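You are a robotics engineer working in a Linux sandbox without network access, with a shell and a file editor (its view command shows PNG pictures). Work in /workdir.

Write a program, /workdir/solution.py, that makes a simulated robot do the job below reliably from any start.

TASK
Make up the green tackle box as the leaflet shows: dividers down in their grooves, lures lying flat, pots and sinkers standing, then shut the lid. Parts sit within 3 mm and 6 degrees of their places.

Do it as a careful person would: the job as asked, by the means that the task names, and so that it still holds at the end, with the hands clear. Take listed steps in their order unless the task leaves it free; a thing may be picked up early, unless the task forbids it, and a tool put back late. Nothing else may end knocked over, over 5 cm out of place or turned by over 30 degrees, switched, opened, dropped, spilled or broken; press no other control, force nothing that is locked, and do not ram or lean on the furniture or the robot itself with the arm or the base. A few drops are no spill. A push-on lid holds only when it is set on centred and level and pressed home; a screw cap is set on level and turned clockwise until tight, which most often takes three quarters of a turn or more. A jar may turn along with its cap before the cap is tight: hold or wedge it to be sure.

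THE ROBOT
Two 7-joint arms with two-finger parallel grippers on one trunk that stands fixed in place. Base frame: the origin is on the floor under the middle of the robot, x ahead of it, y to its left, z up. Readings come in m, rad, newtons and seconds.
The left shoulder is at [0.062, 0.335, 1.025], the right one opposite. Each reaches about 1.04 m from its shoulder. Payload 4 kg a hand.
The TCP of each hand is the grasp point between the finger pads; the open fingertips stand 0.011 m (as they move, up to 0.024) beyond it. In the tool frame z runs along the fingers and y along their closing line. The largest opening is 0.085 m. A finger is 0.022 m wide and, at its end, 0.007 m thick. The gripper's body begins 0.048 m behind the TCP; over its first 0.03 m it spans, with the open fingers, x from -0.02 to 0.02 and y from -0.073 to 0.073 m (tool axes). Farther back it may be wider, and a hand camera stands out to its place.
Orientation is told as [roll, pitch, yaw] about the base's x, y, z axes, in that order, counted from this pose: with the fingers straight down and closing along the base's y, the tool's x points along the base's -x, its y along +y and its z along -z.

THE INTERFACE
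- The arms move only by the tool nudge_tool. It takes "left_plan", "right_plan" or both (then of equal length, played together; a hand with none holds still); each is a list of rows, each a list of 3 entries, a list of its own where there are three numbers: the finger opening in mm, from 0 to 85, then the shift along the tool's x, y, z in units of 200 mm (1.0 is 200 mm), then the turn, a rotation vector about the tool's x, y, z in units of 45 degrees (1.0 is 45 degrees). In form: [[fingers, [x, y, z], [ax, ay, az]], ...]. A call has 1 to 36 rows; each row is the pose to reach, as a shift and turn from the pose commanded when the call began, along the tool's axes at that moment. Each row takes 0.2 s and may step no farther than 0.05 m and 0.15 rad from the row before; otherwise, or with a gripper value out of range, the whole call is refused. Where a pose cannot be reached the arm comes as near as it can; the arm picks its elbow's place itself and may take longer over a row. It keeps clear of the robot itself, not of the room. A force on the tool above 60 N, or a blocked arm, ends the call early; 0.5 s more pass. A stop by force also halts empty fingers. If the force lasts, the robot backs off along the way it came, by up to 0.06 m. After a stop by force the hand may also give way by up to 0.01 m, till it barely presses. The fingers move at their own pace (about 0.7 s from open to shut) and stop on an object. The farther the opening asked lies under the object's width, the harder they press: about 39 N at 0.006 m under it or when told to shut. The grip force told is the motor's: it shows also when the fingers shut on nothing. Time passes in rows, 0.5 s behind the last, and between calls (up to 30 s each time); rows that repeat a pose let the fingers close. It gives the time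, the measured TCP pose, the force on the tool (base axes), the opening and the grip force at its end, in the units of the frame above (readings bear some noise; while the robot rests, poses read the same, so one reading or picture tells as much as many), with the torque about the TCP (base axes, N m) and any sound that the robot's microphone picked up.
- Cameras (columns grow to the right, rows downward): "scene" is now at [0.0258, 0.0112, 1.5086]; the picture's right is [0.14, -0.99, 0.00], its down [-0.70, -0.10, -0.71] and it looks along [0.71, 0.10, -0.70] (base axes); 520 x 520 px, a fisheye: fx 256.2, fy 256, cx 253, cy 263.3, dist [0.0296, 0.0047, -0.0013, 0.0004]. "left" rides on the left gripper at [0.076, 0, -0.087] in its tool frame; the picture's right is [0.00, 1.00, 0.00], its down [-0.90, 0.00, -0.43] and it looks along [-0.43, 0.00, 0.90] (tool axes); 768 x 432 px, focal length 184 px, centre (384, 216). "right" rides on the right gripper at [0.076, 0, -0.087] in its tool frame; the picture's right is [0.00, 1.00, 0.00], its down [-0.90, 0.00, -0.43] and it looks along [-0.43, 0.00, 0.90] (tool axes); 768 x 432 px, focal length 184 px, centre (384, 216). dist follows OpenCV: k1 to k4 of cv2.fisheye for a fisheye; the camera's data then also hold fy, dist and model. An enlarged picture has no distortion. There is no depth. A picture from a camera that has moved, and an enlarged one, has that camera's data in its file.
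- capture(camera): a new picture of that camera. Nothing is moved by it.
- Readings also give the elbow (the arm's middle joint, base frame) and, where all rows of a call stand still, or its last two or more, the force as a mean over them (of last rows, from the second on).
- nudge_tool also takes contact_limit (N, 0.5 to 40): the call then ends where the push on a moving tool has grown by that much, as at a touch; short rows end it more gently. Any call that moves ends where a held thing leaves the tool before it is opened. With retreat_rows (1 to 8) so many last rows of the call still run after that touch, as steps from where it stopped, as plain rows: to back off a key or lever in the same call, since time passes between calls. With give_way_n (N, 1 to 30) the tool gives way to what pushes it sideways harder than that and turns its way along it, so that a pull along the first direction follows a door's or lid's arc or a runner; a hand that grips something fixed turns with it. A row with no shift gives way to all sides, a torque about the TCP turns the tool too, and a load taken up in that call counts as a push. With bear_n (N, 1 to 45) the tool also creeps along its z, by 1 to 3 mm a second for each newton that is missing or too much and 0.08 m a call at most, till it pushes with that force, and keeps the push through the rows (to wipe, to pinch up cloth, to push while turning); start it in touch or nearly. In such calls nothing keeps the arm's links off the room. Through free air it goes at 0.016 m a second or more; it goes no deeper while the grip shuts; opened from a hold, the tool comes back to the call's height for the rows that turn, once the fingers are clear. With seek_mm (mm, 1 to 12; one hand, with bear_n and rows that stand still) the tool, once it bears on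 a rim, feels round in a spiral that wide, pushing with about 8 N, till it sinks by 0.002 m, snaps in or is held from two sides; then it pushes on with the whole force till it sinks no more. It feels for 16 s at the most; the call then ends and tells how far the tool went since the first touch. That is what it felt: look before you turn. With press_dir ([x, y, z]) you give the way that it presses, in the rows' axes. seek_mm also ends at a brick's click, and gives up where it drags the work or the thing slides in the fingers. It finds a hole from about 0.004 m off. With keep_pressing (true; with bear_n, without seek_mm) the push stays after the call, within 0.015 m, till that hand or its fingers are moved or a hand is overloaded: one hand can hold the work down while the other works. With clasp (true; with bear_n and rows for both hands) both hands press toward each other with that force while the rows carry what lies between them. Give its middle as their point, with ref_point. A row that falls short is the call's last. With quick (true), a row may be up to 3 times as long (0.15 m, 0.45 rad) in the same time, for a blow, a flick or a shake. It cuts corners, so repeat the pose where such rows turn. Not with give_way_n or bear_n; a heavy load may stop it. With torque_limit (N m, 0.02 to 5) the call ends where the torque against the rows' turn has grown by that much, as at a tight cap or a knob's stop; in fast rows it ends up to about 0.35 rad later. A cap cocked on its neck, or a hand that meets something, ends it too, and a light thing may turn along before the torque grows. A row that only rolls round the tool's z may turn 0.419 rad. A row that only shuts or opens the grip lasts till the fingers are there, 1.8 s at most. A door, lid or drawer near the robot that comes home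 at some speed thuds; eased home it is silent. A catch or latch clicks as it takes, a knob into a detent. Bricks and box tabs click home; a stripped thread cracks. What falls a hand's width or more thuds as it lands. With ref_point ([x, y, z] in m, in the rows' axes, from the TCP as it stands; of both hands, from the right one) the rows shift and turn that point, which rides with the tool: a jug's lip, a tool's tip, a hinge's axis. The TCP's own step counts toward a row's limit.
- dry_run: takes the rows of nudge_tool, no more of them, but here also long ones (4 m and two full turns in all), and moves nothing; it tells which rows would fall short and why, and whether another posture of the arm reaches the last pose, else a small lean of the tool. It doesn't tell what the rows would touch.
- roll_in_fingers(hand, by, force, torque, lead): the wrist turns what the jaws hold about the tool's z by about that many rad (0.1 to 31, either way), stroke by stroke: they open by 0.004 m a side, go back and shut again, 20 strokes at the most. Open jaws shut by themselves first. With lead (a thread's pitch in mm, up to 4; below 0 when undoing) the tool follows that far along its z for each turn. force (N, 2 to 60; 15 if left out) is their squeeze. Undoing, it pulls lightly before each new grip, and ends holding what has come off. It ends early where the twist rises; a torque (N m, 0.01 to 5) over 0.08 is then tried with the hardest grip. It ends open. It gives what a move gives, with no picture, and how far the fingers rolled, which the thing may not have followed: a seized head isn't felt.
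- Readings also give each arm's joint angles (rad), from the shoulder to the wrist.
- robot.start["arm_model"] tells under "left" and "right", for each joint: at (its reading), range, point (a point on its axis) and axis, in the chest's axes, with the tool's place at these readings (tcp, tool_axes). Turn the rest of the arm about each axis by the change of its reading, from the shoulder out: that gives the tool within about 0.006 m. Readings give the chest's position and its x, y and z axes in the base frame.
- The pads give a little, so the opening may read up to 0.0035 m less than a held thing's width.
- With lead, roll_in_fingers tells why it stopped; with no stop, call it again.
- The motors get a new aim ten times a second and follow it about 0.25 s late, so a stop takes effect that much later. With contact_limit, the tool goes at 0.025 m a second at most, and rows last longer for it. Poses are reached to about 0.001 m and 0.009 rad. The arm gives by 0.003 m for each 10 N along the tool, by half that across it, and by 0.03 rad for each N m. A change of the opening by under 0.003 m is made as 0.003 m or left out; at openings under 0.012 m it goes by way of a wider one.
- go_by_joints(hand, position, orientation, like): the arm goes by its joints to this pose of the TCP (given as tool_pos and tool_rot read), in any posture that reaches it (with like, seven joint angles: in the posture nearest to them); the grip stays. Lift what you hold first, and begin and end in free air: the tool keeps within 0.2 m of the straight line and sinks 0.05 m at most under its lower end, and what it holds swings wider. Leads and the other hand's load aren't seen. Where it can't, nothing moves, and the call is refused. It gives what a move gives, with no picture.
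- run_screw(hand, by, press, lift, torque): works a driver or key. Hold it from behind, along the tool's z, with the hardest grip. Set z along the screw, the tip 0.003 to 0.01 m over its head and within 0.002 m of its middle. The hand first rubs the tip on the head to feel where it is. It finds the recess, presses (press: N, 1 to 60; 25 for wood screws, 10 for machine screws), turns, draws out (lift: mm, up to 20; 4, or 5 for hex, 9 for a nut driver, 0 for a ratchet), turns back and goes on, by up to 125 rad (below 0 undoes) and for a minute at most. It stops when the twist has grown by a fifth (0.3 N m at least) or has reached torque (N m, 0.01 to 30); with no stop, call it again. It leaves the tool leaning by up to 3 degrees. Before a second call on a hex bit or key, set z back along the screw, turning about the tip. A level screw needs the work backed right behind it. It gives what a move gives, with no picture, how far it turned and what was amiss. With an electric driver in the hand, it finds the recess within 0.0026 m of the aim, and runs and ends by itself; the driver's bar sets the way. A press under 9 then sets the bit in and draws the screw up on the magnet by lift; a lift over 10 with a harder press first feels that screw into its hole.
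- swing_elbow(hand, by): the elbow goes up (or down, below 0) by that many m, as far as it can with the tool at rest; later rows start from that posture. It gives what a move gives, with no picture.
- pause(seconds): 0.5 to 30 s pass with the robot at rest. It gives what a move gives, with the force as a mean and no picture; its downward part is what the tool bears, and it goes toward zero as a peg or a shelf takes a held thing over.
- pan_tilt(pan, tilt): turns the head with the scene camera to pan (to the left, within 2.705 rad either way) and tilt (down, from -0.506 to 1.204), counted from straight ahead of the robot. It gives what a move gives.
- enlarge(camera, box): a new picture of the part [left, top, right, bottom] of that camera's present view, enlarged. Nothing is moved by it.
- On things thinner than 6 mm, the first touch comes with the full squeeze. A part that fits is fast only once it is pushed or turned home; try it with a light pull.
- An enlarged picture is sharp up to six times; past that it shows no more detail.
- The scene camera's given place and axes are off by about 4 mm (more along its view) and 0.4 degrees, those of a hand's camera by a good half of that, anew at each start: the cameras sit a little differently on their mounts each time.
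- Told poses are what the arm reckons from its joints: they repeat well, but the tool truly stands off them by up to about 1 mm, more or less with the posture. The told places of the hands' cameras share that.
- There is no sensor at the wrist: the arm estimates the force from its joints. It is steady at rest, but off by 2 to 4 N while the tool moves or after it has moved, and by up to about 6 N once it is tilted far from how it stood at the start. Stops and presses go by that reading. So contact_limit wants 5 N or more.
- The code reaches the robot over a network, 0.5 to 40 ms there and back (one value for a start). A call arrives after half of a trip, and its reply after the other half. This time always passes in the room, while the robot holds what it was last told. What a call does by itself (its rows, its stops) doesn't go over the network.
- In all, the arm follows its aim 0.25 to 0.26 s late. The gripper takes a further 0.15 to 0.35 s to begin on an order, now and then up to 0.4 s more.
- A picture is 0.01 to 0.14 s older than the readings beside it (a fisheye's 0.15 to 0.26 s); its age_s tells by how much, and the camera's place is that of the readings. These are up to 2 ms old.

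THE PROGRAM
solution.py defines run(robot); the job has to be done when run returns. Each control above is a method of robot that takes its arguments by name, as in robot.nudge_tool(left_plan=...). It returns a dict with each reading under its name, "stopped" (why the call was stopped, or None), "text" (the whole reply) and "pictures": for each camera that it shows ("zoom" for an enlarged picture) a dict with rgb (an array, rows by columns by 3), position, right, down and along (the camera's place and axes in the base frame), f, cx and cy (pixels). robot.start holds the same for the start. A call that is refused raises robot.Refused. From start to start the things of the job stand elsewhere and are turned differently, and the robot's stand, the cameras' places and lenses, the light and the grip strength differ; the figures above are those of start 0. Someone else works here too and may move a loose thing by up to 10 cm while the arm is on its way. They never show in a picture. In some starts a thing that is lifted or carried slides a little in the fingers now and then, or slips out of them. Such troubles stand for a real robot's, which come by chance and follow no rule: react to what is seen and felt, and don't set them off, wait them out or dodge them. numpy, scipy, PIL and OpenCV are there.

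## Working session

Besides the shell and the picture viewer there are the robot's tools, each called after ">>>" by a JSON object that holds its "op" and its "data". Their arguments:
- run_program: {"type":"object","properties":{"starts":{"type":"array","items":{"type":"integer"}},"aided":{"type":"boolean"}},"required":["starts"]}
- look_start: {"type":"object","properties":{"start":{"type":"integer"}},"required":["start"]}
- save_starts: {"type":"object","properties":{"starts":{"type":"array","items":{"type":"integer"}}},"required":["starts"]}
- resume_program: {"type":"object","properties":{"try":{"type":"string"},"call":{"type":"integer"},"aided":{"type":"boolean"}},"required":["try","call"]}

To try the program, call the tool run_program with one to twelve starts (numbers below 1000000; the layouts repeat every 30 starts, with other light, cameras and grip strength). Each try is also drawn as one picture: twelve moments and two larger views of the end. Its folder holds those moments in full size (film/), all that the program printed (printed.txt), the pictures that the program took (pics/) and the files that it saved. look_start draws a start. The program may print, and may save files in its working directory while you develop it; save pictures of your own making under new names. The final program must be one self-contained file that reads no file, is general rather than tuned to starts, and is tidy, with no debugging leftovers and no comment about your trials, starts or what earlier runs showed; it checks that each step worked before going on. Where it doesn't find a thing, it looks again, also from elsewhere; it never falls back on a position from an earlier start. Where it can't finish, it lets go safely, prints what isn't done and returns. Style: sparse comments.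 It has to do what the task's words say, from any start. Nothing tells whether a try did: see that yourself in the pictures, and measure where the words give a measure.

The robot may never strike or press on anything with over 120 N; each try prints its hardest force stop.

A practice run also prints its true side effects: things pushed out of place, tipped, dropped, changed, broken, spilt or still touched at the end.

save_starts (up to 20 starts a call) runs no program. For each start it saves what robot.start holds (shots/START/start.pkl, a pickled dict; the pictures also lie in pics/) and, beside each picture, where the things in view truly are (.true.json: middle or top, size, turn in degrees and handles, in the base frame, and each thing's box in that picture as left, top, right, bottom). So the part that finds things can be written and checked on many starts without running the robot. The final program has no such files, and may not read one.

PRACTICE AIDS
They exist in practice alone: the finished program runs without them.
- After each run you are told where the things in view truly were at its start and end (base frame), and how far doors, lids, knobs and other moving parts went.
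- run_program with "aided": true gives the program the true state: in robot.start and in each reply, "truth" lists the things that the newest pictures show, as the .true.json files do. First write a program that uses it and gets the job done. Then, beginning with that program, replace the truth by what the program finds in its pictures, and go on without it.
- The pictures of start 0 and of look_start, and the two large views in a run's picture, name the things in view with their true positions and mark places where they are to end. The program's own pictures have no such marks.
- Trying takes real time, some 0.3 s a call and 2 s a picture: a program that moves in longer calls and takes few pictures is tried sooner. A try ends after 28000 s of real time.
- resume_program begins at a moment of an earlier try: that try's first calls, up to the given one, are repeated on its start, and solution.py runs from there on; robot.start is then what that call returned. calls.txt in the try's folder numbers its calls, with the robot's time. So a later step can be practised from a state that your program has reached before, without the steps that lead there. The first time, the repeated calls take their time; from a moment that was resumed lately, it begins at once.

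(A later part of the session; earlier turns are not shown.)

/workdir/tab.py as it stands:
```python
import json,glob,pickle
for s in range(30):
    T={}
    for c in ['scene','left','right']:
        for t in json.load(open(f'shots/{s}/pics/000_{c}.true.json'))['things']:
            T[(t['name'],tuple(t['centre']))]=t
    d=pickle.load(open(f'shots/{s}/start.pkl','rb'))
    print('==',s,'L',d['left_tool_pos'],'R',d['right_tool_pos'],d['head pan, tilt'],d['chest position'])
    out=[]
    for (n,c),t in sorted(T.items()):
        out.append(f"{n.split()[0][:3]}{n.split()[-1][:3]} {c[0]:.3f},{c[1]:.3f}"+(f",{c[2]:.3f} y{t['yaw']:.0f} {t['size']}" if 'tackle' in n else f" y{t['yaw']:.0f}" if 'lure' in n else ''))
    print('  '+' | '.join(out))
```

View /workdir/m0.png

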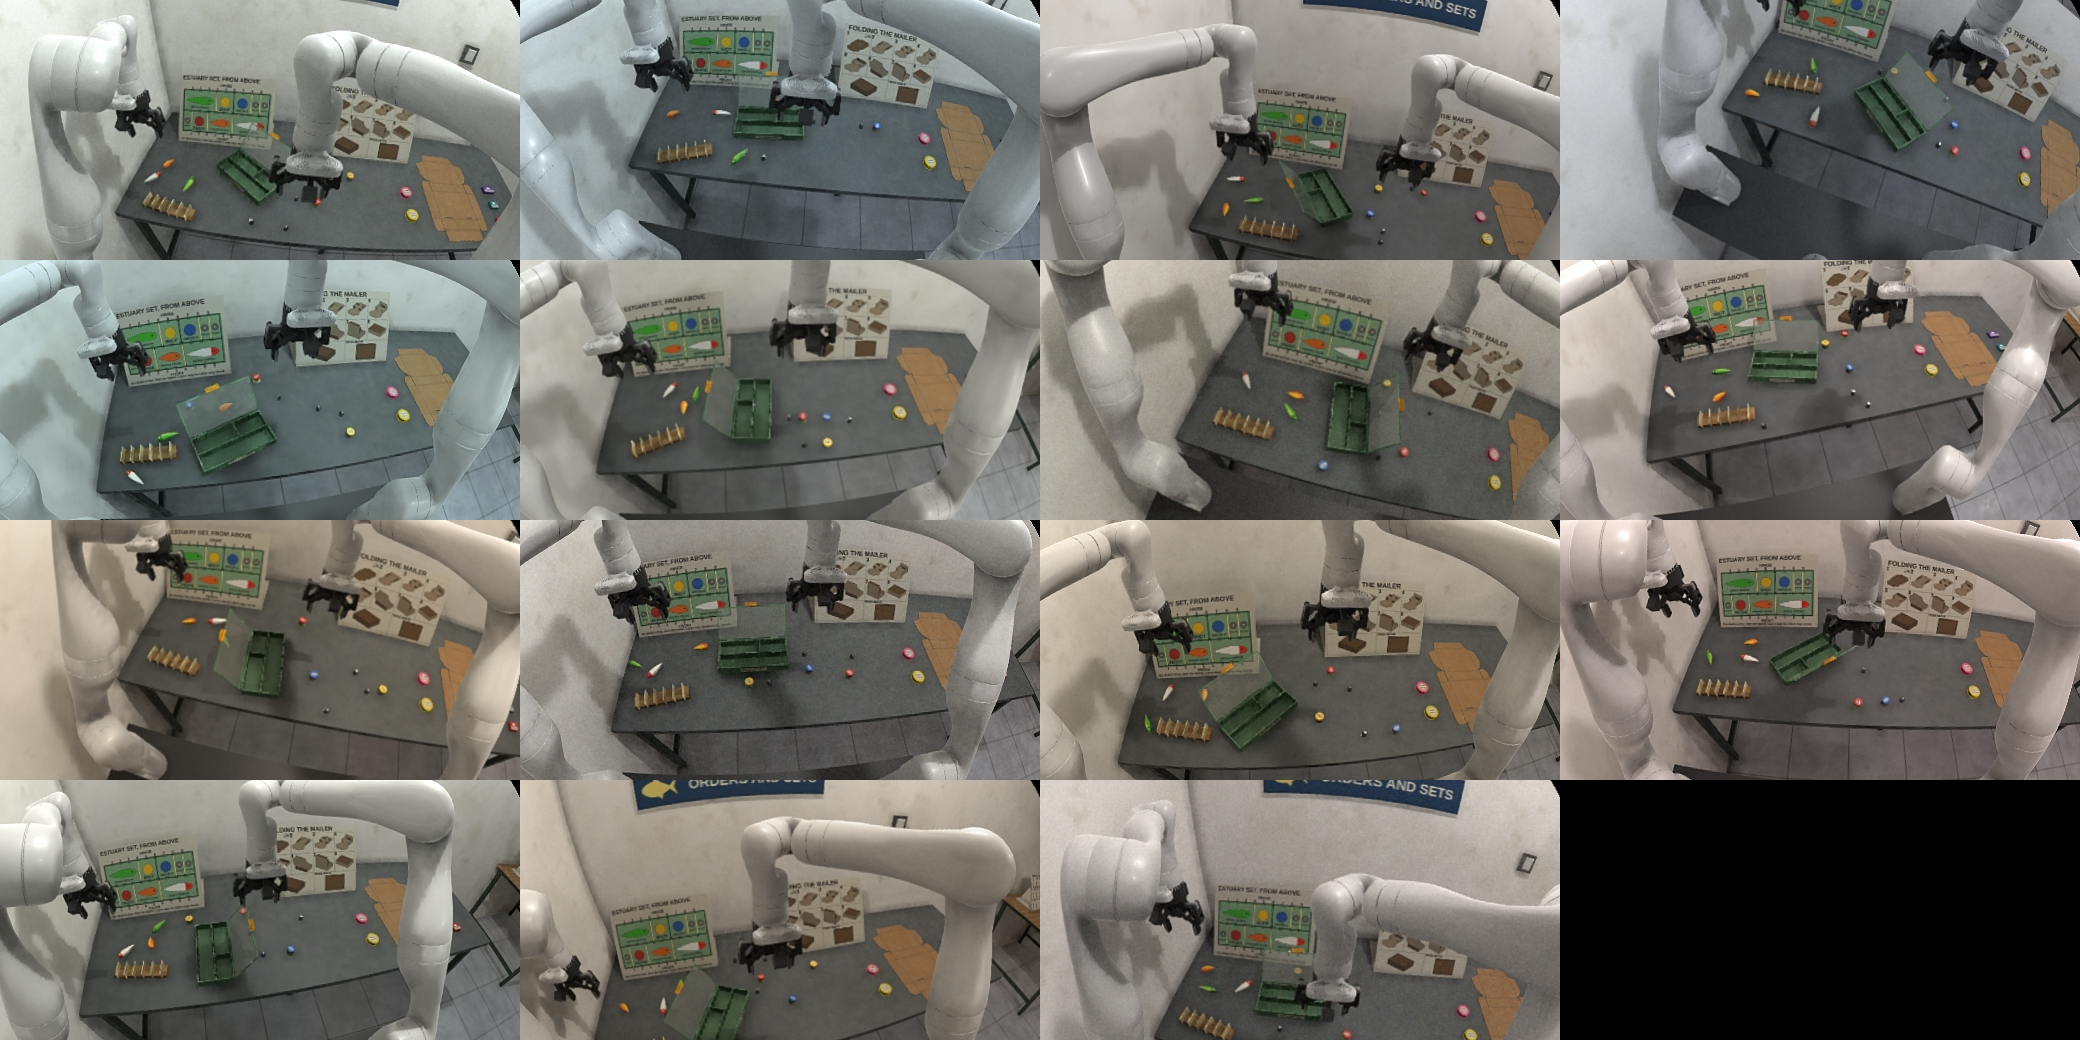

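View /workdir/m1.png

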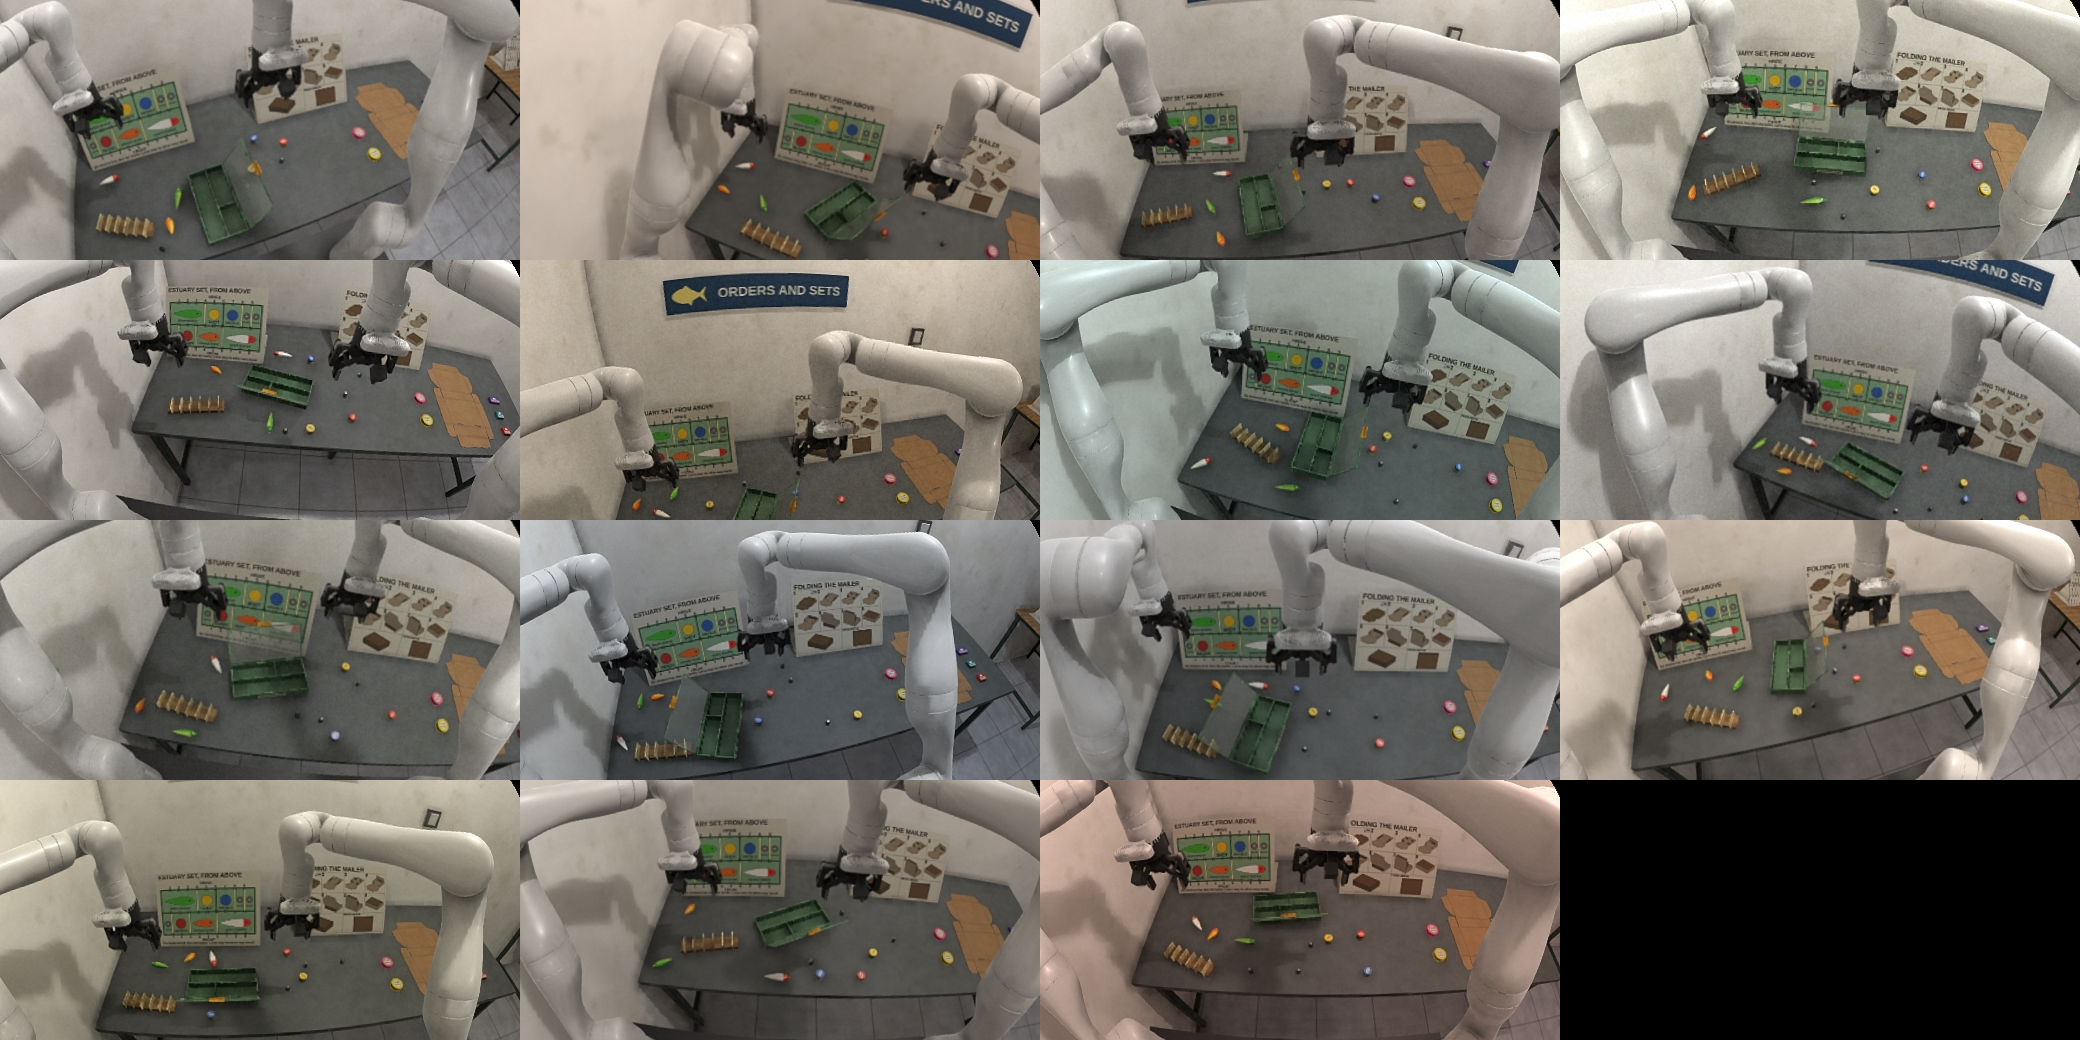

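```bash
cd /workdir; cat > solution.py <<'E'
import numpy as np
def run(robot):
    print(robot.start.get('truth'))
    r=robot.enlarge(camera='scene',box=[150,115,265,205]); print(r['text']); print({k:(v.shape if k=='rgb' else v) for k,v in r['pictures']['zoom'].items()})
    r=robot.enlarge(camera='scene',box=[200,160,300,260])
    r=robot.enlarge(camera='scene',box=[125,230,205,290])
    r=robot.enlarge(camera='scene',box=[320,125,420,225])
    r=robot.capture(camera='left'); print(r['text'])
    r=robot.nudge_tool(left_plan=[[85,[0,0,0.1],[0,0,0]]]); print(r['text'], r['pictures'].keys(), r.keys())
    r=robot.dry_run(left_plan=[[85,[0,0,0.1],[0,0,0]],[85,[-4,0,0.1],[0,0,0]]]); print(r)
    print(dir(robot))
E
```

```text
(no output)
```

>>> {"op": "run_program", "data": {"starts": [1], "aided": true}}

```text
start 1: the program ran to its end; ended at 1 s after 7 calls; force stops 0; side effects: none; picture: runs/004_start1/film.png
truly, at the start (base frame, m): green tackle box middle [0.587, 0.087, 0.757], turned -86.0 degrees; box divider middle [0.401, 0.455, 0.761], turned -73.0 degrees; box divider middle [0.411, 0.422, 0.761], turned -73.0 degrees; box divider middle [0.421, 0.39, 0.761], turned -73.0 degrees; box divider middle [0.431, 0.358, 0.761], turned -73.0 degrees; box divider middle [0.442, 0.325, 0.761], turned -73.0 degrees; box divider middle [0.452, 0.293, 0.761], turned -73.0 degrees; green minnow lure middle [0.439, 0.173, 0.748], turned 144.0 degrees; white popper lure middle [0.624, 0.279, 0.748], turned 89.0 degrees; orange crank lure middle [0.605, 0.482, 0.748], turned 121.0 degrees; yellow shot pot middle [0.764, -0.03, 0.753], turned 116.0 degrees; blue swivel pot middle [0.626, -0.321, 0.753], turned 155.0 degrees; red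 bead pot middle [0.698, 0.079, 0.753], turned -2.0 degrees; bell sinker middle [0.445, 0.09, 0.753], turned -84.0 degrees; bell sinker middle [0.627, -0.26, 0.753], turned -31.0 degrees; bell sinker middle [0.626, -0.074, 0.753], turned -127.0 degrees
truly, at the end (base frame, m): green tackle box middle [0.587, 0.087, 0.757], turned -86.0 degrees; box divider middle [0.401, 0.455, 0.761], turned -73.0 degrees; box divider middle [0.411, 0.422, 0.761], turned -73.0 degrees; box divider middle [0.421, 0.39, 0.761], turned -73.0 degrees; box divider middle [0.431, 0.358, 0.761], turned -73.0 degrees; box divider middle [0.442, 0.325, 0.761], turned -73.0 degrees; box divider middle [0.452, 0.293, 0.761], turned -73.0 degrees; green minnow lure middle [0.439, 0.173, 0.748], turned 144.0 degrees; white popper lure middle [0.624, 0.279, 0.748], turned 89.0 degrees; orange crank lure middle [0.605, 0.482, 0.748], turned 121.0 degrees; yellow shot pot middle [0.764, -0.03, 0.753], turned 116.0 degrees; blue swivel pot middle [0.626, -0.321, 0.753], turned 155.0 degrees; red bead pot middle [0.698, 0.079, 0.753], turned -2.0 degrees; bell sinker middle [0.445, 0.09, 0.753], turned -84.0 degrees; bell sinker middle [0.627, -0.26, 0.753], turned -31.0 degrees; bell sinker middle [0.626, -0.074, 0.753], turned -127.0 degrees
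me': 'box divider', 'centre': [0.411, 0.422, 0.761], 'size': [0.003, 0.055, 0.03], 'yaw': -73.0, 'tilt': 0, 'foot_top_z': [0.746, 0.775]}, {'name': 'box divider', 'centre': [0.421, 0.39, 0.761], 'size': [0.003, 0.055, 0.03], 'yaw': -73.0, 'tilt': 0, 'foot_top_z': [0.746, 0.775]}, {'name': 'box divider', 'centre': [0.431, 0.358, 0.761], 'size': [0.003, 0.055, 0.03], 'yaw': -73.0, 'tilt': 0, 'foot_top_z': [0.746, 0.775]}, {'name': 'box divider', 'centre': [0.442, 0.325, 0.761], 'size': [0.003, 0.055, 0.03], 'yaw': -73.0, 'tilt': 0, 'foot_top_z': [0.746, 0.775]}, {'name': 'box divider', 'centre': [0.452, 0.293, 0.761], 'size': [0.003, 0.055, 0.03], 'yaw': -73.0, 'tilt': 0, 'foot_top_z': [0.746, 0.775]}, {'name': 'green minnow lure', 'centre': [0.439, 0.173, 0.748], 'size': [0.078, 0.02, 0.016], 'yaw': 144.0, 'tilt': 3, 'foot_top_z': [0.739, 0.757]}, {'name': 'white popper lure', 'centre': [0.624, 0.279, 0.748], 'size': [0.078, 0.022, 0.017], 'yaw': 89.0, 'tilt': 3, 'foot_top_z': [0.739, 0.758]}, {'name': 'orange crank lure', 'centre': [0.605, 0.482, 0.748], 'size': [0.054, 0.024, 0.017], 'yaw': 121.0, 'tilt': 3, 'foot_top_z': [0.739, 0.758]}, {'name': 'yellow shot pot', 'centre': [0.764, -0.03, 0.753], 'size': [0.028, 0.028, 0.026], 'yaw': 116.0, 'tilt': 0, 'foot_top_z': [0.74, 0.766]}, {'name': 'blue swivel pot', 'centre': [0.626, -0.321, 0.753], 'size': [0.028, 0.028, 0.026], 'yaw': 155.0, 'tilt': 0, 'foot_top_z': [0.74, 0.766]}, {'name': 'red bead pot', 'centre': [0.698, 0.079, 0.753], 'size': [0.028, 0.028, 0.026], 'yaw': -2.0, 'tilt': 0, 'foot_top_z': [0.74, 0.766]}, {'name': 'bell sinker', 'centre': [0.445, 0.09, 0.753], 'size': [0.016, 0.016, 0.027], 'yaw': -84.0, 'tilt': 0, 'foot_top_z': [0.74, 0.767]}, {'name': 'bell sinker', 'centre': [0.627, -0.26, 0.753], 'size':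 [0.016, 0.016, 0.027], 'yaw': -31.0, 'tilt': 0, 'foot_top_z': [0.74, 0.767]}, {'name': 'bell sinker', 'centre': [0.626, -0.074, 0.753], 'size': [0.016, 0.016, 0.027], 'yaw': -127.0, 'tilt': 0, 'foot_top_z': [0.74, 0.767]}], 'pictures': {}}
['Refused', '__class__', '__delattr__', '__dict__', '__dir__', '__doc__', '__eq__', '__firstlineno__', '__format__', '__ge__', '__getattr__', '__getattribute__', '__getstate__', '__gt__', '__hash__', '__init__', '__init_subclass__', '__le__', '__lt__', '__module__', '__ne__', '__new__', '__reduce__', '__reduce_ex__', '__repr__', '__setattr__', '__sizeof__', '__static_attributes__', '__str__', '__subclasshook__', '__weakref__', '_answer', '_n', 'start']
```

```bash
cd /workdir; ls -R runs/004_start1; cat runs/004_start1/calls.txt; cut -c1-700 runs/004_start1/printed.txt; cat runs/004_start1/pics/*zoom*.json
```

```text
runs/004_start1:
calls.txt
film
film.png
pics
printed.txt
solution.py

runs/004_start1/film:
00_0s.png
01_0s.png
02_0s.png
03_0s.png
04_0s.png
05_0s.png
06_1s.png
07_1s.png
08_1s.png
09_1s.png
10_1s.png
11_1s.png

runs/004_start1/pics:
000_left.json
000_left.png
000_right.json
000_right.png
000_scene.json
000_scene.png
001_zoom.json
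001_zoom.png
002_zoom.json
002_zoom.png
003_zoom.json
003_zoom.png
004_zoom.json
004_zoom.png
005_left.json
005_left.png
1 0.1 s enlarge
2 0.1 s enlarge
3 0.1 s enlarge
4 0.1 s enlarge
5 0.1 s capture
6 0.9 s nudge_tool
7 0.9 s dry_run
[{'name': 'green tackle box', 'centre': [0.587, 0.087, 0.757], 'size': [0.246, 0.121, 0.034], 'yaw': -86.0, 'tilt': 0, 'foot_top_z': [0.74, 0.774]}, {'name': 'box divider', 'centre': [0.401, 0.455, 0.761], 'size': [0.003, 0.055, 0.03], 'yaw': -73.0, 'tilt': 0, 'foot_top_z': [0.746, 0.775]}, {'name': 'box divider', 'centre': [0.411, 0.422, 0.761], 'size': [0.003, 0.055, 0.03], 'yaw': -73.0, 'tilt': 0, 'foot_top_z': [0.746, 0.775]}, {'name': 'box divider', 'centre': [0.421, 0.39, 0.761], 'size': [0.003, 0.055, 0.03], 'yaw': -73.0, 'tilt': 0, 'foot_top_z': [0.746, 0.775]}, {'name': 'box divider', 'centre': [0.431, 0.358, 0.761], 'size': [0.003, 0.055, 0.03], 'yaw': -73.0, 'tilt': 0, 'foot_top_z
3.85 times; it has an f, cx and cy of its own
{'position': array([0.0129, 0.0084, 1.4905]), 'right': array([ 0.1197, -0.9928,  0.    ]), 'down': array([-0.8429, -0.1017, -0.5284]), 'along': array([ 0.5246,  0.0632, -0.849 ]), 'f': 986.2, 'cx': 468.4, 'cy': 711.4, 'age_s': 0.225, 'rgb': (520, 520, 3)}
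taken
t: 0.9
left_tool_pos: [0.4381, 0.3221, 1.0438]
left_tool_rot: [0.0, -0.001, 0.002]
left_force: [1.4, 1.0, 0.9]
left_torque: [-0.23, 0.13, 0.01]
left_width: 0.0852
left_grip_force: 0.0
left_joint angles: [-0.906, 0.592, -1.513, 1.639, 0.593, 1.482, 2.485]
left_elbow: [0.192, 0.5172, 1.3781]
right_tool_pos: [0.3762, -0.0167, 1.0557]
right_tool_rot: [0.002, 0.0, 0.0]
right_force: [0.3, -0.2, 0.3]
right_torque: [0.0, 0.03, 0.01]
right_width: 0.0852
right_grip_force: 0.0
right_joint angles: [0.74, 0.33, -0.054, 1.426, 0.016, 1.384, 2.347]
right_elbow: [0.164, -0.2419, 1.423]
left joints allow a turn about the tool's z of: [1.047, -6.109]
chest position: [0.0, -0.0001, 1.0247]
chest axes: [[1.0, 0.0, 0.0], [0.0, 1.0, 0.0], [0.0, 0.0, 1.0]]
head pan, tilt: [0.12, 1.014] dict_keys([]) dict_keys(['stopped', 'text', 't', 'left_tool_pos', 'left_tool_rot', 'left_force', 'left_torque', 'left_width', 'left_grip_force', 'left_joint angles', 'left_elbow', 'right_tool_pos', 'right_tool_rot', 'right_force', 'right_torque', 'right_width', 'right_grip_force', 'right_joint angles', 'right_elbow', "left joints allow a turn about the tool's z of", 'chest position', 'chest axes', 'head pan, tilt', 'truth', 'pictures'])
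{'stopped': None, 'text': 'left hand would fall short: row 2 (row 2: joint 7 at its end (1 is at the shoulder); short by 0.512 m and 0.0 rad; no clear posture reaches the last pose from here)', 'left hand would fall short': 'row 2 (row 2: joint 7 at its end (1 is at the shoulder); short by 0.512 m and 0.0 rad; no clear posture reaches the last pose from here)', 'truth': [{'name': 'green tackle box', 'centre': [0.587, 0.087, 0.757], 'size': [0.246, 0.121, 0.034], 'yaw': -86.0, 'tilt': 0, 'foot_top_z': [0.74, 0.774]}, {'name': 'box divider', 'centre': [0.401, 0.455, 0.761], 'size': [0.003, 0.055, 0.03], 'yaw': -73.0, 'tilt': 0, 'foot_top_z': [0.746, 0.775]}, {'name': 'box divider', 'centre': [
['Refused', '__class__', '__delattr__', '__dict__', '__dir__', '__doc__', '__eq__', '__firstlineno__', '__format__', '__ge__', '__getattr__', '__getattribute__', '__getstate__', '__gt__', '__hash__', '__init__', '__init_subclass__', '__le__', '__lt__', '__module__', '__ne__', '__new__', '__reduce__', '__reduce_ex__', '__repr__', '__setattr__', '__sizeof__', '__static_attributes__', '__str__', '__subclasshook__', '__weakref__', '_answer', '_n', 'start']
{"position": [0.0129, 0.0084, 1.4905], "right": [0.1197, -0.9928, 0.0], "down": [-0.8429, -0.1017, -0.5284], "along": [0.5246, 0.0632, -0.849], "f": 986.2, "cx": 468.4, "cy": 711.4, "age_s": 0.225}{"position": [0.013, 0.0083, 1.4905], "right": [0.1197, -0.9928, 0.0], "down": [-0.8429, -0.1016, -0.5284], "along": [0.5246, 0.0632, -0.849], "f": 1245.3, "cx": 275.7, "cy": 535.7, "age_s": 0.245}{"position": [0.013, 0.0083, 1.4905], "right": [0.1196, -0.9928, 0.0], "down": [-0.8429, -0.1016, -0.5284], "along": [0.5246, 0.0632, -0.849], "f": 1466.3, "cx": 797.4, "cy": 280.7, "age_s": 0.242}{"position": [0.013, 0.0083, 1.4905], "right": [0.1196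, -0.9928, 0.0], "down": [-0.8429, -0.1015, -0.5284], "along": [0.5246, 0.0632, -0.849], "f": 913.0, "cx": -245.8, "cy": 647.4, "age_s": 0.228}
```

View /workdir/runs/004_start1/film.png

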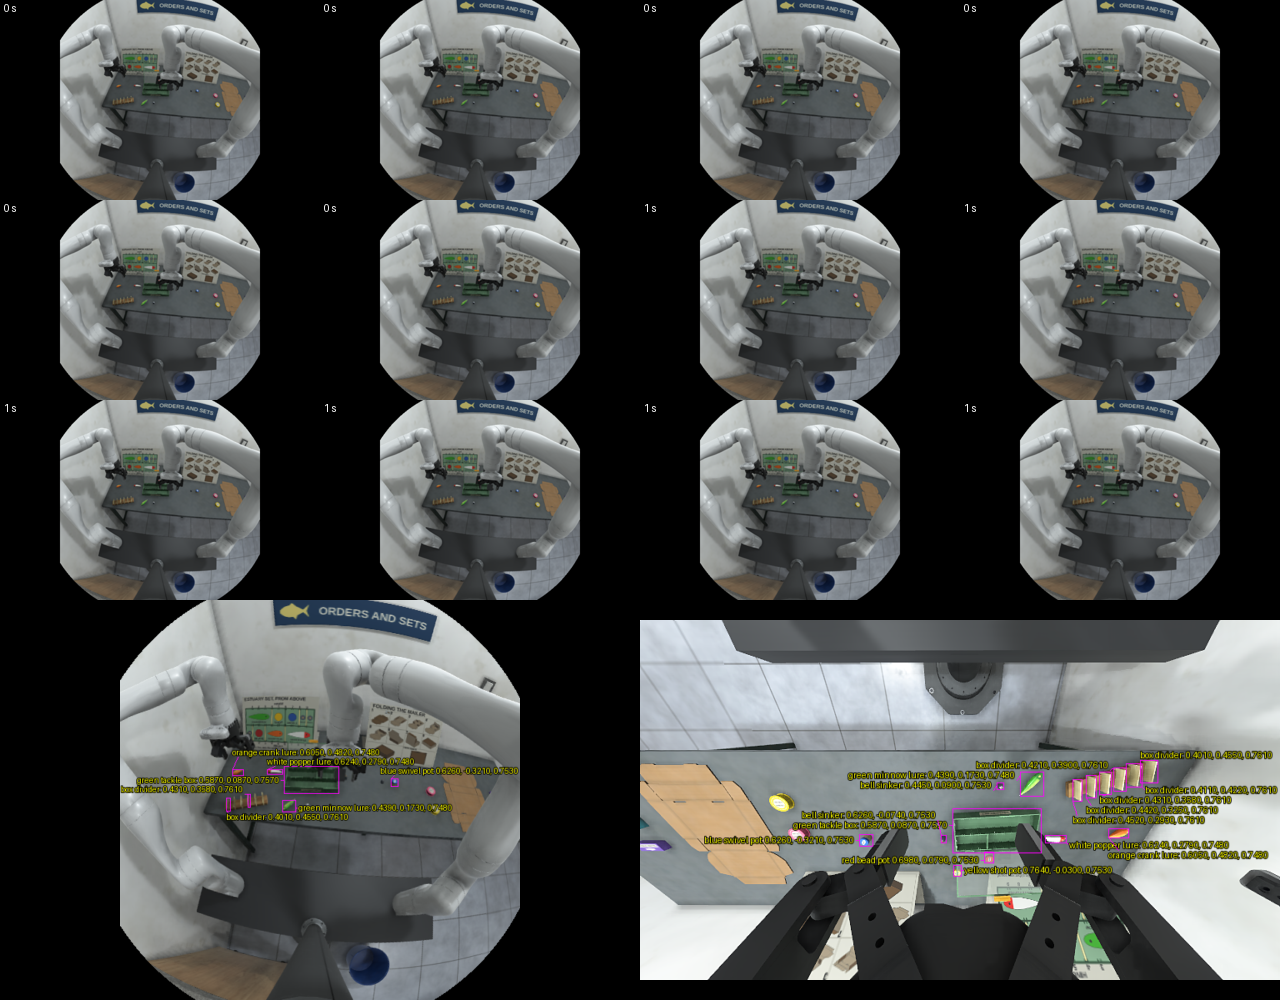

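```bash
cd /workdir; python3 -c "
from PIL import Image
M=Image.new('RGB',(2080,1040))
M.paste(Image.open('runs/004_start1/pics/001_zoom.png').resize((1040,1040),Image.LANCZOS),(0,0))
M.paste(Image.open('runs/004_start1/pics/002_zoom.png'),(1040,0))
M.paste(Image.open('runs/004_start1/pics/003_zoom.png'),(1560,0))
M.paste(Image.open('runs/004_start1/pics/004_zoom.png'),(1040,520))
M.save('v.png')"
```

```text
(no output)
```

View /workdir/v.png

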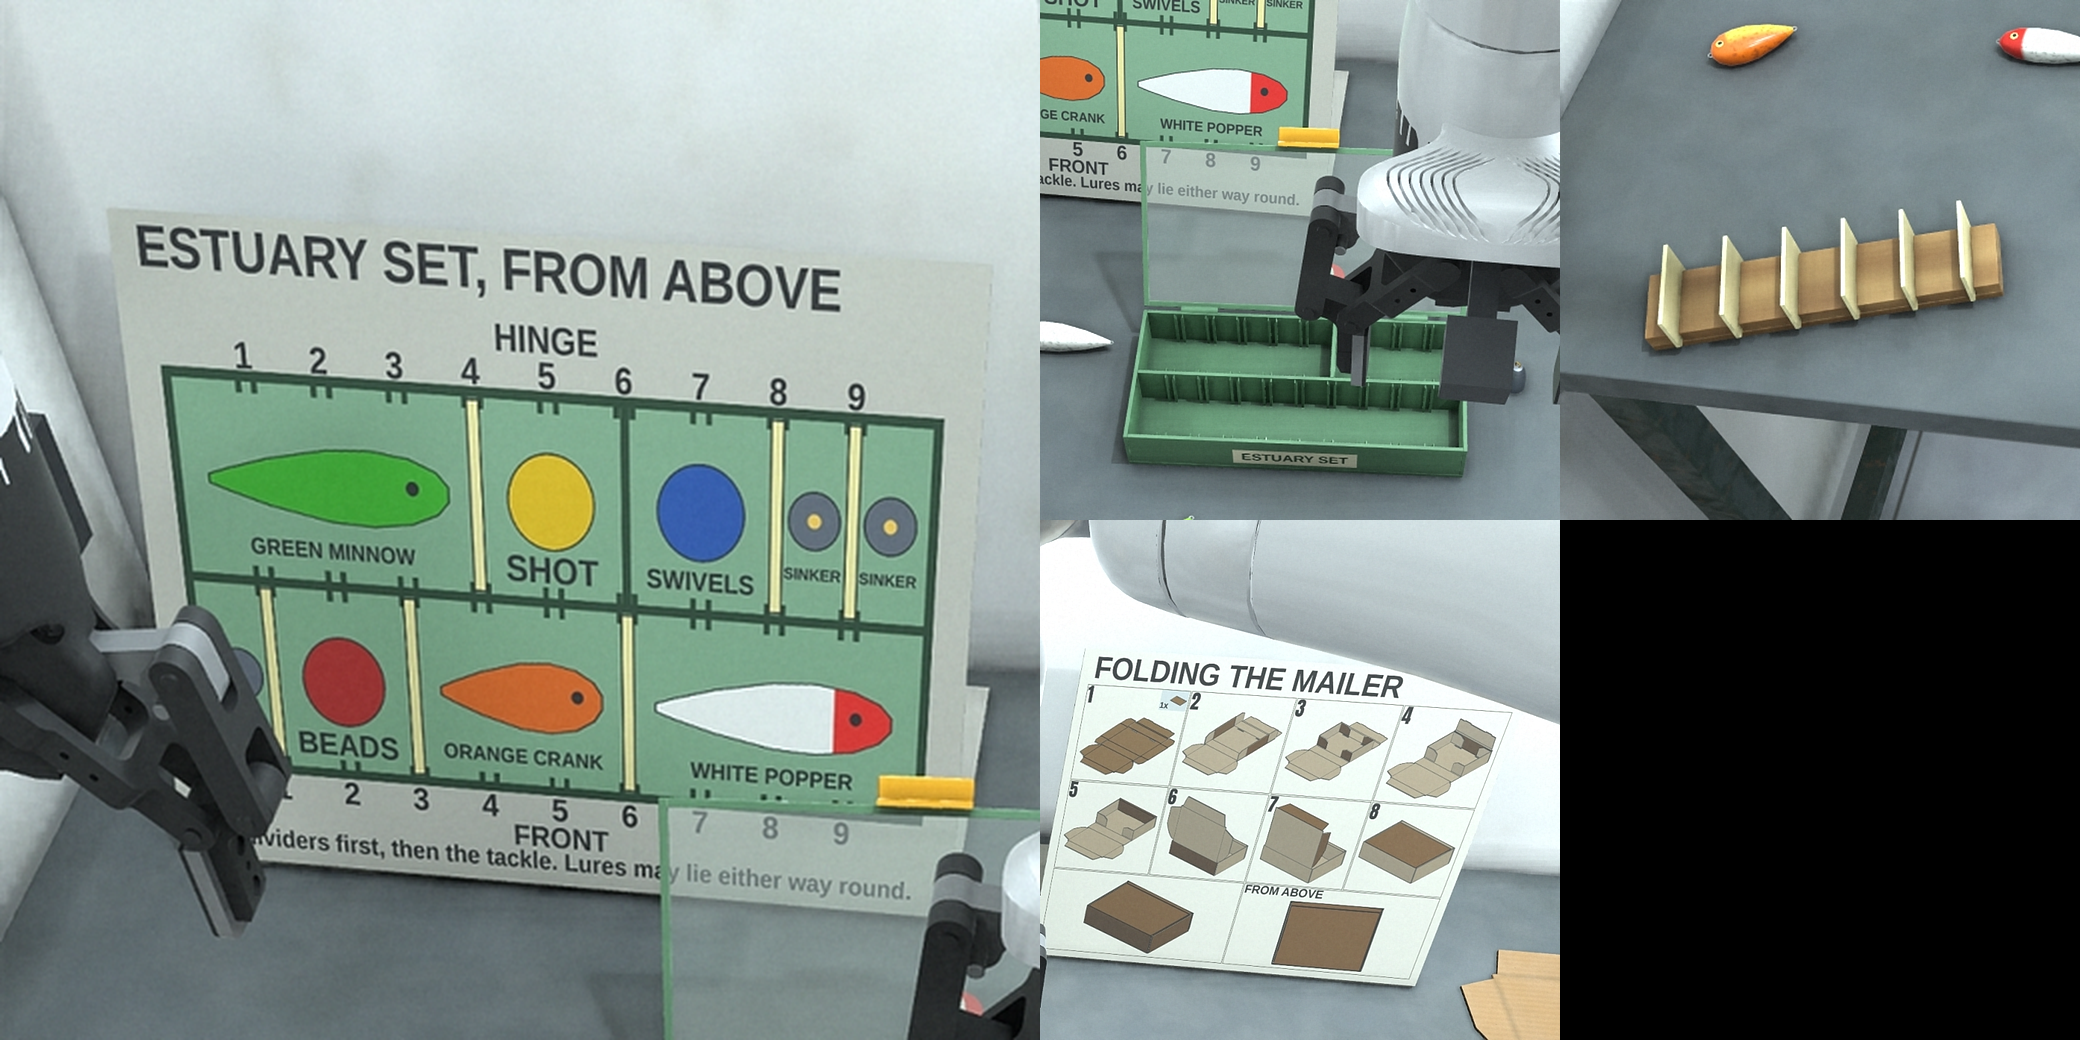

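```bash
cd /workdir
cat > lib0.py <<'E'
import numpy as np, pickle
from scipy.spatial.transform import Rotation as Rot
R0=np.diag([-1.,1,-1])
def Rz(a): return Rot.from_euler('z',a).as_matrix()
def Ry(a): return Rot.from_euler('y',a).as_matrix()
def Rx(a): return Rot.from_euler('x',a).as_matrix()
class Bot:
    def __init__(s,robot):
        s.r=robot; s.last=robot.start; s.w={h:robot.start[h+'_width']*1000 for h in('left','right')}; s.log=[]
    def pose(s,h):
        return np.array(s.last[h+'_tool_pos']), Rot.from_euler('xyz',s.last[h+'_tool_rot']).as_matrix()@R0
    def move(s,h,p,R=None,w=None,step=0.04,hold=0,**kw):
        p0,Ra=s.pose(h)
        if R is None: R=Ra
        if w is not None: s.w[h]=w
        d=Ra.T@(np.array(p)-p0); rv=Rot.from_matrix(Ra.T@R).as_rotvec()
        n=int(max(1,np.ceil(np.linalg.norm(d)/step),np.ceil(np.linalg.norm(rv)/0.14)))
        rows=[[float(min(85,s.w[h])),(d*k/n/0.2).tolist(),(rv*k/n/(np.pi/4)).tolist()] for k in range(1,n+1)]
        rows+=[rows[-1]]*hold
        s.last=s.r.nudge_tool(**{h+'_plan':rows},**kw)
        p1,R1=s.pose(h)
        print(h,'t',s.last['t'],'err',np.round((p1-p)*1000,1),np.round(np.degrees(Rot.from_matrix(R1@R.T).as_rotvec()),2),'F',s.last[h+'_force'],'w',s.last[h+'_width'],s.last[h+'_grip_force'],'q',s.last[h+'_joint angles'],s.last['stopped'],[k for k in s.last if 'sound' in k or 'hear' in k])
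        return s.last
    def shot(s,cam,box=None,tag=''):
        r=s.r.capture(camera=cam) if box is None else s.r.enlarge(camera=cam,box=[int(b) for b in box])
        p=list(r['pictures'].values())[0]
        s.log.append(dict(p,cam=cam,tag=tag,box=box,tool={h:s.pose(h) for h in('left','right')},width={h:s.last[h+'_width'] for h in('left','right')},truth=r.get('truth')))
        return p
    def save(s): pickle.dump(s.log,open('log.pkl','wb'))
E
cat lib0.py > solution.py; cat >> solution.py <<'E'
def run(robot):
    b=Bot(robot)
    c=np.array([0.587,0.087,0.774]); yaw=np.radians(4)
    b.move('right',[0.40,-0.3,1.05])
    R=Rz(yaw)@R0
    b.shot('scene',[150,115,265,205])
    b.move('left',c+Rz(yaw)@[-0.0,0,0.2],R)
    b.move('left',c+Rz(yaw)@[0.01,0,0.07],R)
    b.shot('left'); b.shot('left',[256,72,512,216]); b.shot('left',[320,110,448,182]);b.shot('left',[256,110,384,182]);b.shot('left',[384,110,512,182]);b.shot('left',[256,180,512,324])
    b.move('left',c+Rz(yaw)@[-0.03,0,0.03],R,w=0,hold=4)
    b.shot('left'); b.shot('left',[256,150,512,294]); b.shot('left',[320,180,448,252]); b.shot('left',[320,240,448,312])
    b.move('left',c+Rz(yaw)@[-0.03,0,0.1],R,w=85)
    b.move('left',[0.43,0.37,0.88],Rz(np.radians(17))@R0)
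    b.move('left',[0.44,0.36,0.81],Rz(np.radians(17))@R0)
    b.shot('left'); b.shot('left',[256,150,512,294]);
    b.move('left',[0.64,0.38,0.84],R0)
    b.shot('left'); b.shot('left',[256,130,512,274]);
    b.move('right',[0.62,-0.29,0.82],R0)
    b.shot('right'); b.shot('right',[320,180,448,252]);
    b.shot('scene'); b.shot('scene',[200,170,300,270])
    b.save()
E
```

```text
(no output)
```

>>> {"op": "run_program", "data": {"starts": [1]}}

```text
start 1: the program ran to its end; ended at 19 s after 28 calls; force stops 0; side effects: none; picture: runs/005_start1/film.png
truly, at the start (base frame, m): green tackle box middle [0.587, 0.087, 0.757], turned -86.0 degrees; box divider middle [0.401, 0.455, 0.761], turned -73.0 degrees; box divider middle [0.411, 0.422, 0.761], turned -73.0 degrees; box divider middle [0.421, 0.39, 0.761], turned -73.0 degrees; box divider middle [0.431, 0.358, 0.761], turned -73.0 degrees; box divider middle [0.442, 0.325, 0.761], turned -73.0 degrees; box divider middle [0.452, 0.293, 0.761], turned -73.0 degrees; green minnow lure middle [0.439, 0.173, 0.748], turned 144.0 degrees; white popper lure middle [0.624, 0.279, 0.748], turned 89.0 degrees; orange crank lure middle [0.605, 0.482, 0.748], turned 121.0 degrees; yellow shot pot middle [0.764, -0.03, 0.753], turned 116.0 degrees; blue swivel pot middle [0.626, -0.321, 0.753], turned 155.0 degrees; red bead pot middle [0.698, 0.079, 0.753], turned -2.0 degrees; bell sinker middle [0.445, 0.09, 0.753], turned -84.0 degrees; bell sinker middle [0.627, -0.26, 0.753], turned -31.0 degrees; bell sinker middle [0.626, -0.074, 0.753], turned -127.0 degrees
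truly, at the end (base frame, m): green tackle box middle [0.587, 0.087, 0.757], turned -86.0 degrees; box divider middle [0.401, 0.455, 0.761], turned -73.0 degrees; box divider middle [0.411, 0.422, 0.761], turned -73.0 degrees; box divider middle [0.421, 0.39, 0.761], turned -73.0 degrees; box divider middle [0.431, 0.358, 0.761], turned -73.0 degrees; box divider middle [0.442, 0.325, 0.761], turned -73.0 degrees; box divider middle [0.452, 0.293, 0.761], turned -73.0 degrees; green minnow lure middle [0.439, 0.173, 0.748], turned 144.0 degrees; white popper lure middle [0.624, 0.279, 0.748], turned 89.0 degrees; orange crank lure middle [0.605, 0.482, 0.748], turned 121.0 degrees; yellow shot pot middle [0.764, -0.03, 0.753], turned 116.0 degrees; blue swivel pot middle [0.626, -0.321, 0.753], turned 155.0 degrees; red bead pot middle [0.698, 0.079, 0.753], turned -2.0 degrees; bell sinker middle [0.445, 0.09, 0.753], turned -84.0 degrees; bell sinker middle [0.627, -0.26, 0.753], turned -31.0 degrees; bell sinker middle [0.626, -0.074, 0.753], turned -127.0 degrees
right t 2.5 err [-0.3  0.2  0.4] [ 0.11 -0.06  0.  ] F [2.6, 0.7, -0.3] w 0.0852 0.0 q [0.089, 0.089, 0.009, 1.752, -0.005, 1.299, 3.063] None []
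left t 5.3 err [0.2 0.2 1.1] [ 0.12 -0.11  0.07] F [1.4, 0.4, -0.6] w 0.0852 0.1 q [0.014, 0.927, -1.103, 1.038, 0.798, 1.566, 2.178] None []
left t 7.4 err [-0.3 -1.3 -0.4] [-0.23 -0.02  0.13] F [0.5, 0.4, 0.5] w 0.0852 0.1 q [-0.005, 1.07, -1.012, 1.211, 0.878, 1.299, 2.108] None []
left t 9.2 err [0.  0.5 0.3] [ 0.01 -0.17 -0.39] F [1.1, 1.8, 0.6] w 0.0 30.6 q [-0.023, 1.072, -1.0, 1.403, 0.934, 1.171, 1.981] None []
left t 10.7 err [ 0.7 -0.2  0.7] [-0.03  0.4   0.13] F [0.2, 1.6, 0.2] w 0.0852 0.1 q [-0.028, 0.984, -1.049, 1.319, 0.841, 1.307, 2.042] None []
left t 13.0 err [ 10.2 -26.6  -1.2] [ 0.36 -0.43 -1.7 ] F [0.4, 1.5, -0.4] w 0.0852 0.1 q [-0.805, 0.728, -1.203, 1.958, 0.813, 1.04, 2.101] stopped in row 8 (left hand): the arm was blocked (upper arm on something outside); the commanded pose is now the measured one []
left t 13.9 err [  4.8 -11.2  41.8] [ 0.77 -0.79 -1.3 ] F [0.3, -3.9, 4.6] w 0.0852 0.1 q [-0.773, 0.759, -1.129, 1.986, 0.874, 0.97, 2.063] stopped in row 2 (left hand): the arm was blocked (upper arm on something outside); the commanded pose is now the measured one []
left t 15.8 err [-158.8  -20.6   16.7] [ 1.61 -2.01 12.92] F [0.0, 1.7, -0.7] w 0.0852 0.1 q [-0.716, 0.761, -1.052, 1.88, 0.85, 0.991, 2.189] stopped in row 3 (left hand): the arm was blocked; the commanded pose is now the measured one []
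right t 18.7 err [ 0.8 -0.1  1.3] [ 0.11 -0.06  0.  ] F [2.2, 0.2, 0.4] w 0.0852 0.0 q [-0.096, 0.841, -0.304, 1.37, 0.272, 0.97, 2.875] None []
```

View /workdir/runs/005_start1/film.png

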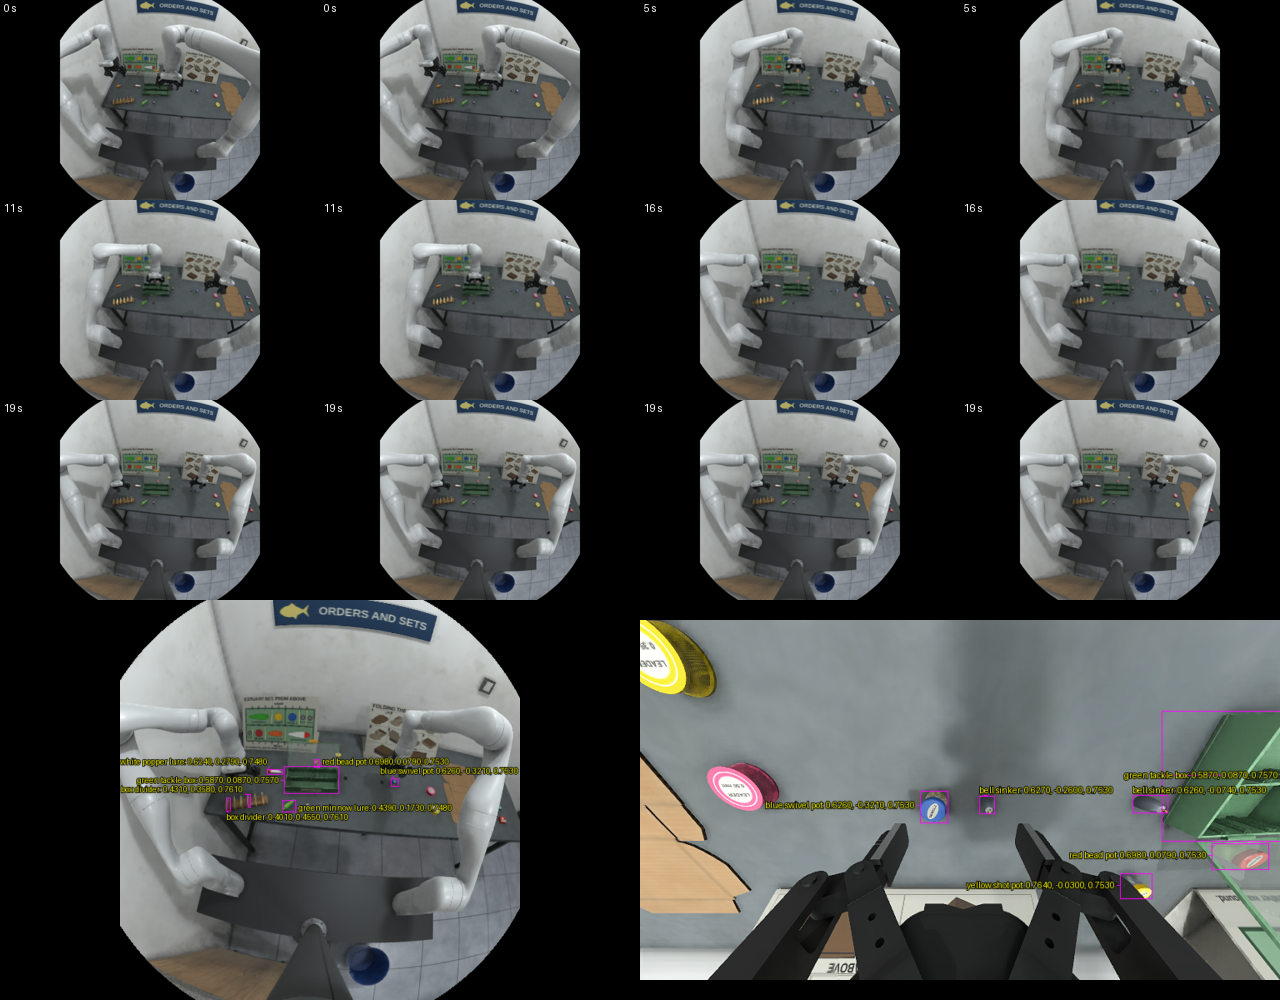

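```bash
cd /workdir; ls runs/005_start1 runs/005_start1/pics; cat > mont.py <<'E'
import sys
from PIL import Image
out,cols=sys.argv[1],int(sys.argv[2]); ims=[Image.open(f) for f in sys.argv[3:]]
w=max(i.width for i in ims);h=max(i.height for i in ims)
M=Image.new('RGB',(w*cols,h*((len(ims)+cols-1)//cols)))
for k,i in enumerate(ims): M.paste(i,(w*(k%cols),h*(k//cols)))
M.save(out)
E
cd runs/005_start1/pics; python3 /workdir/mont.py /workdir/v.png 2 $(ls *.png | sed -n '5,14p')
```

```text
runs/005_start1:
calls.txt
film
film.png
log.pkl
pics
printed.txt
solution.py

runs/005_start1/pics:
000_left.json
000_left.png
000_right.json
000_right.png
000_scene.json
000_scene.png
002_zoom.json
002_zoom.png
006_left.json
006_left.png
007_zoom.json
007_zoom.png
008_zoom.json
008_zoom.png
009_zoom.json
009_zoom.png
010_zoom.json
010_zoom.png
011_zoom.json
011_zoom.png
013_left.json
013_left.png
014_zoom.json
014_zoom.png
015_zoom.json
015_zoom.png
016_zoom.json
016_zoom.png
021_left.json
021_left.png
022_zoom.json
022_zoom.png
025_left.json
025_left.png
026_zoom.json
026_zoom.png
028_right.json
028_right.png
029_zoom.json
029_zoom.png
030_scene.json
030_scene.png
031_zoom.json
031_zoom.png
```

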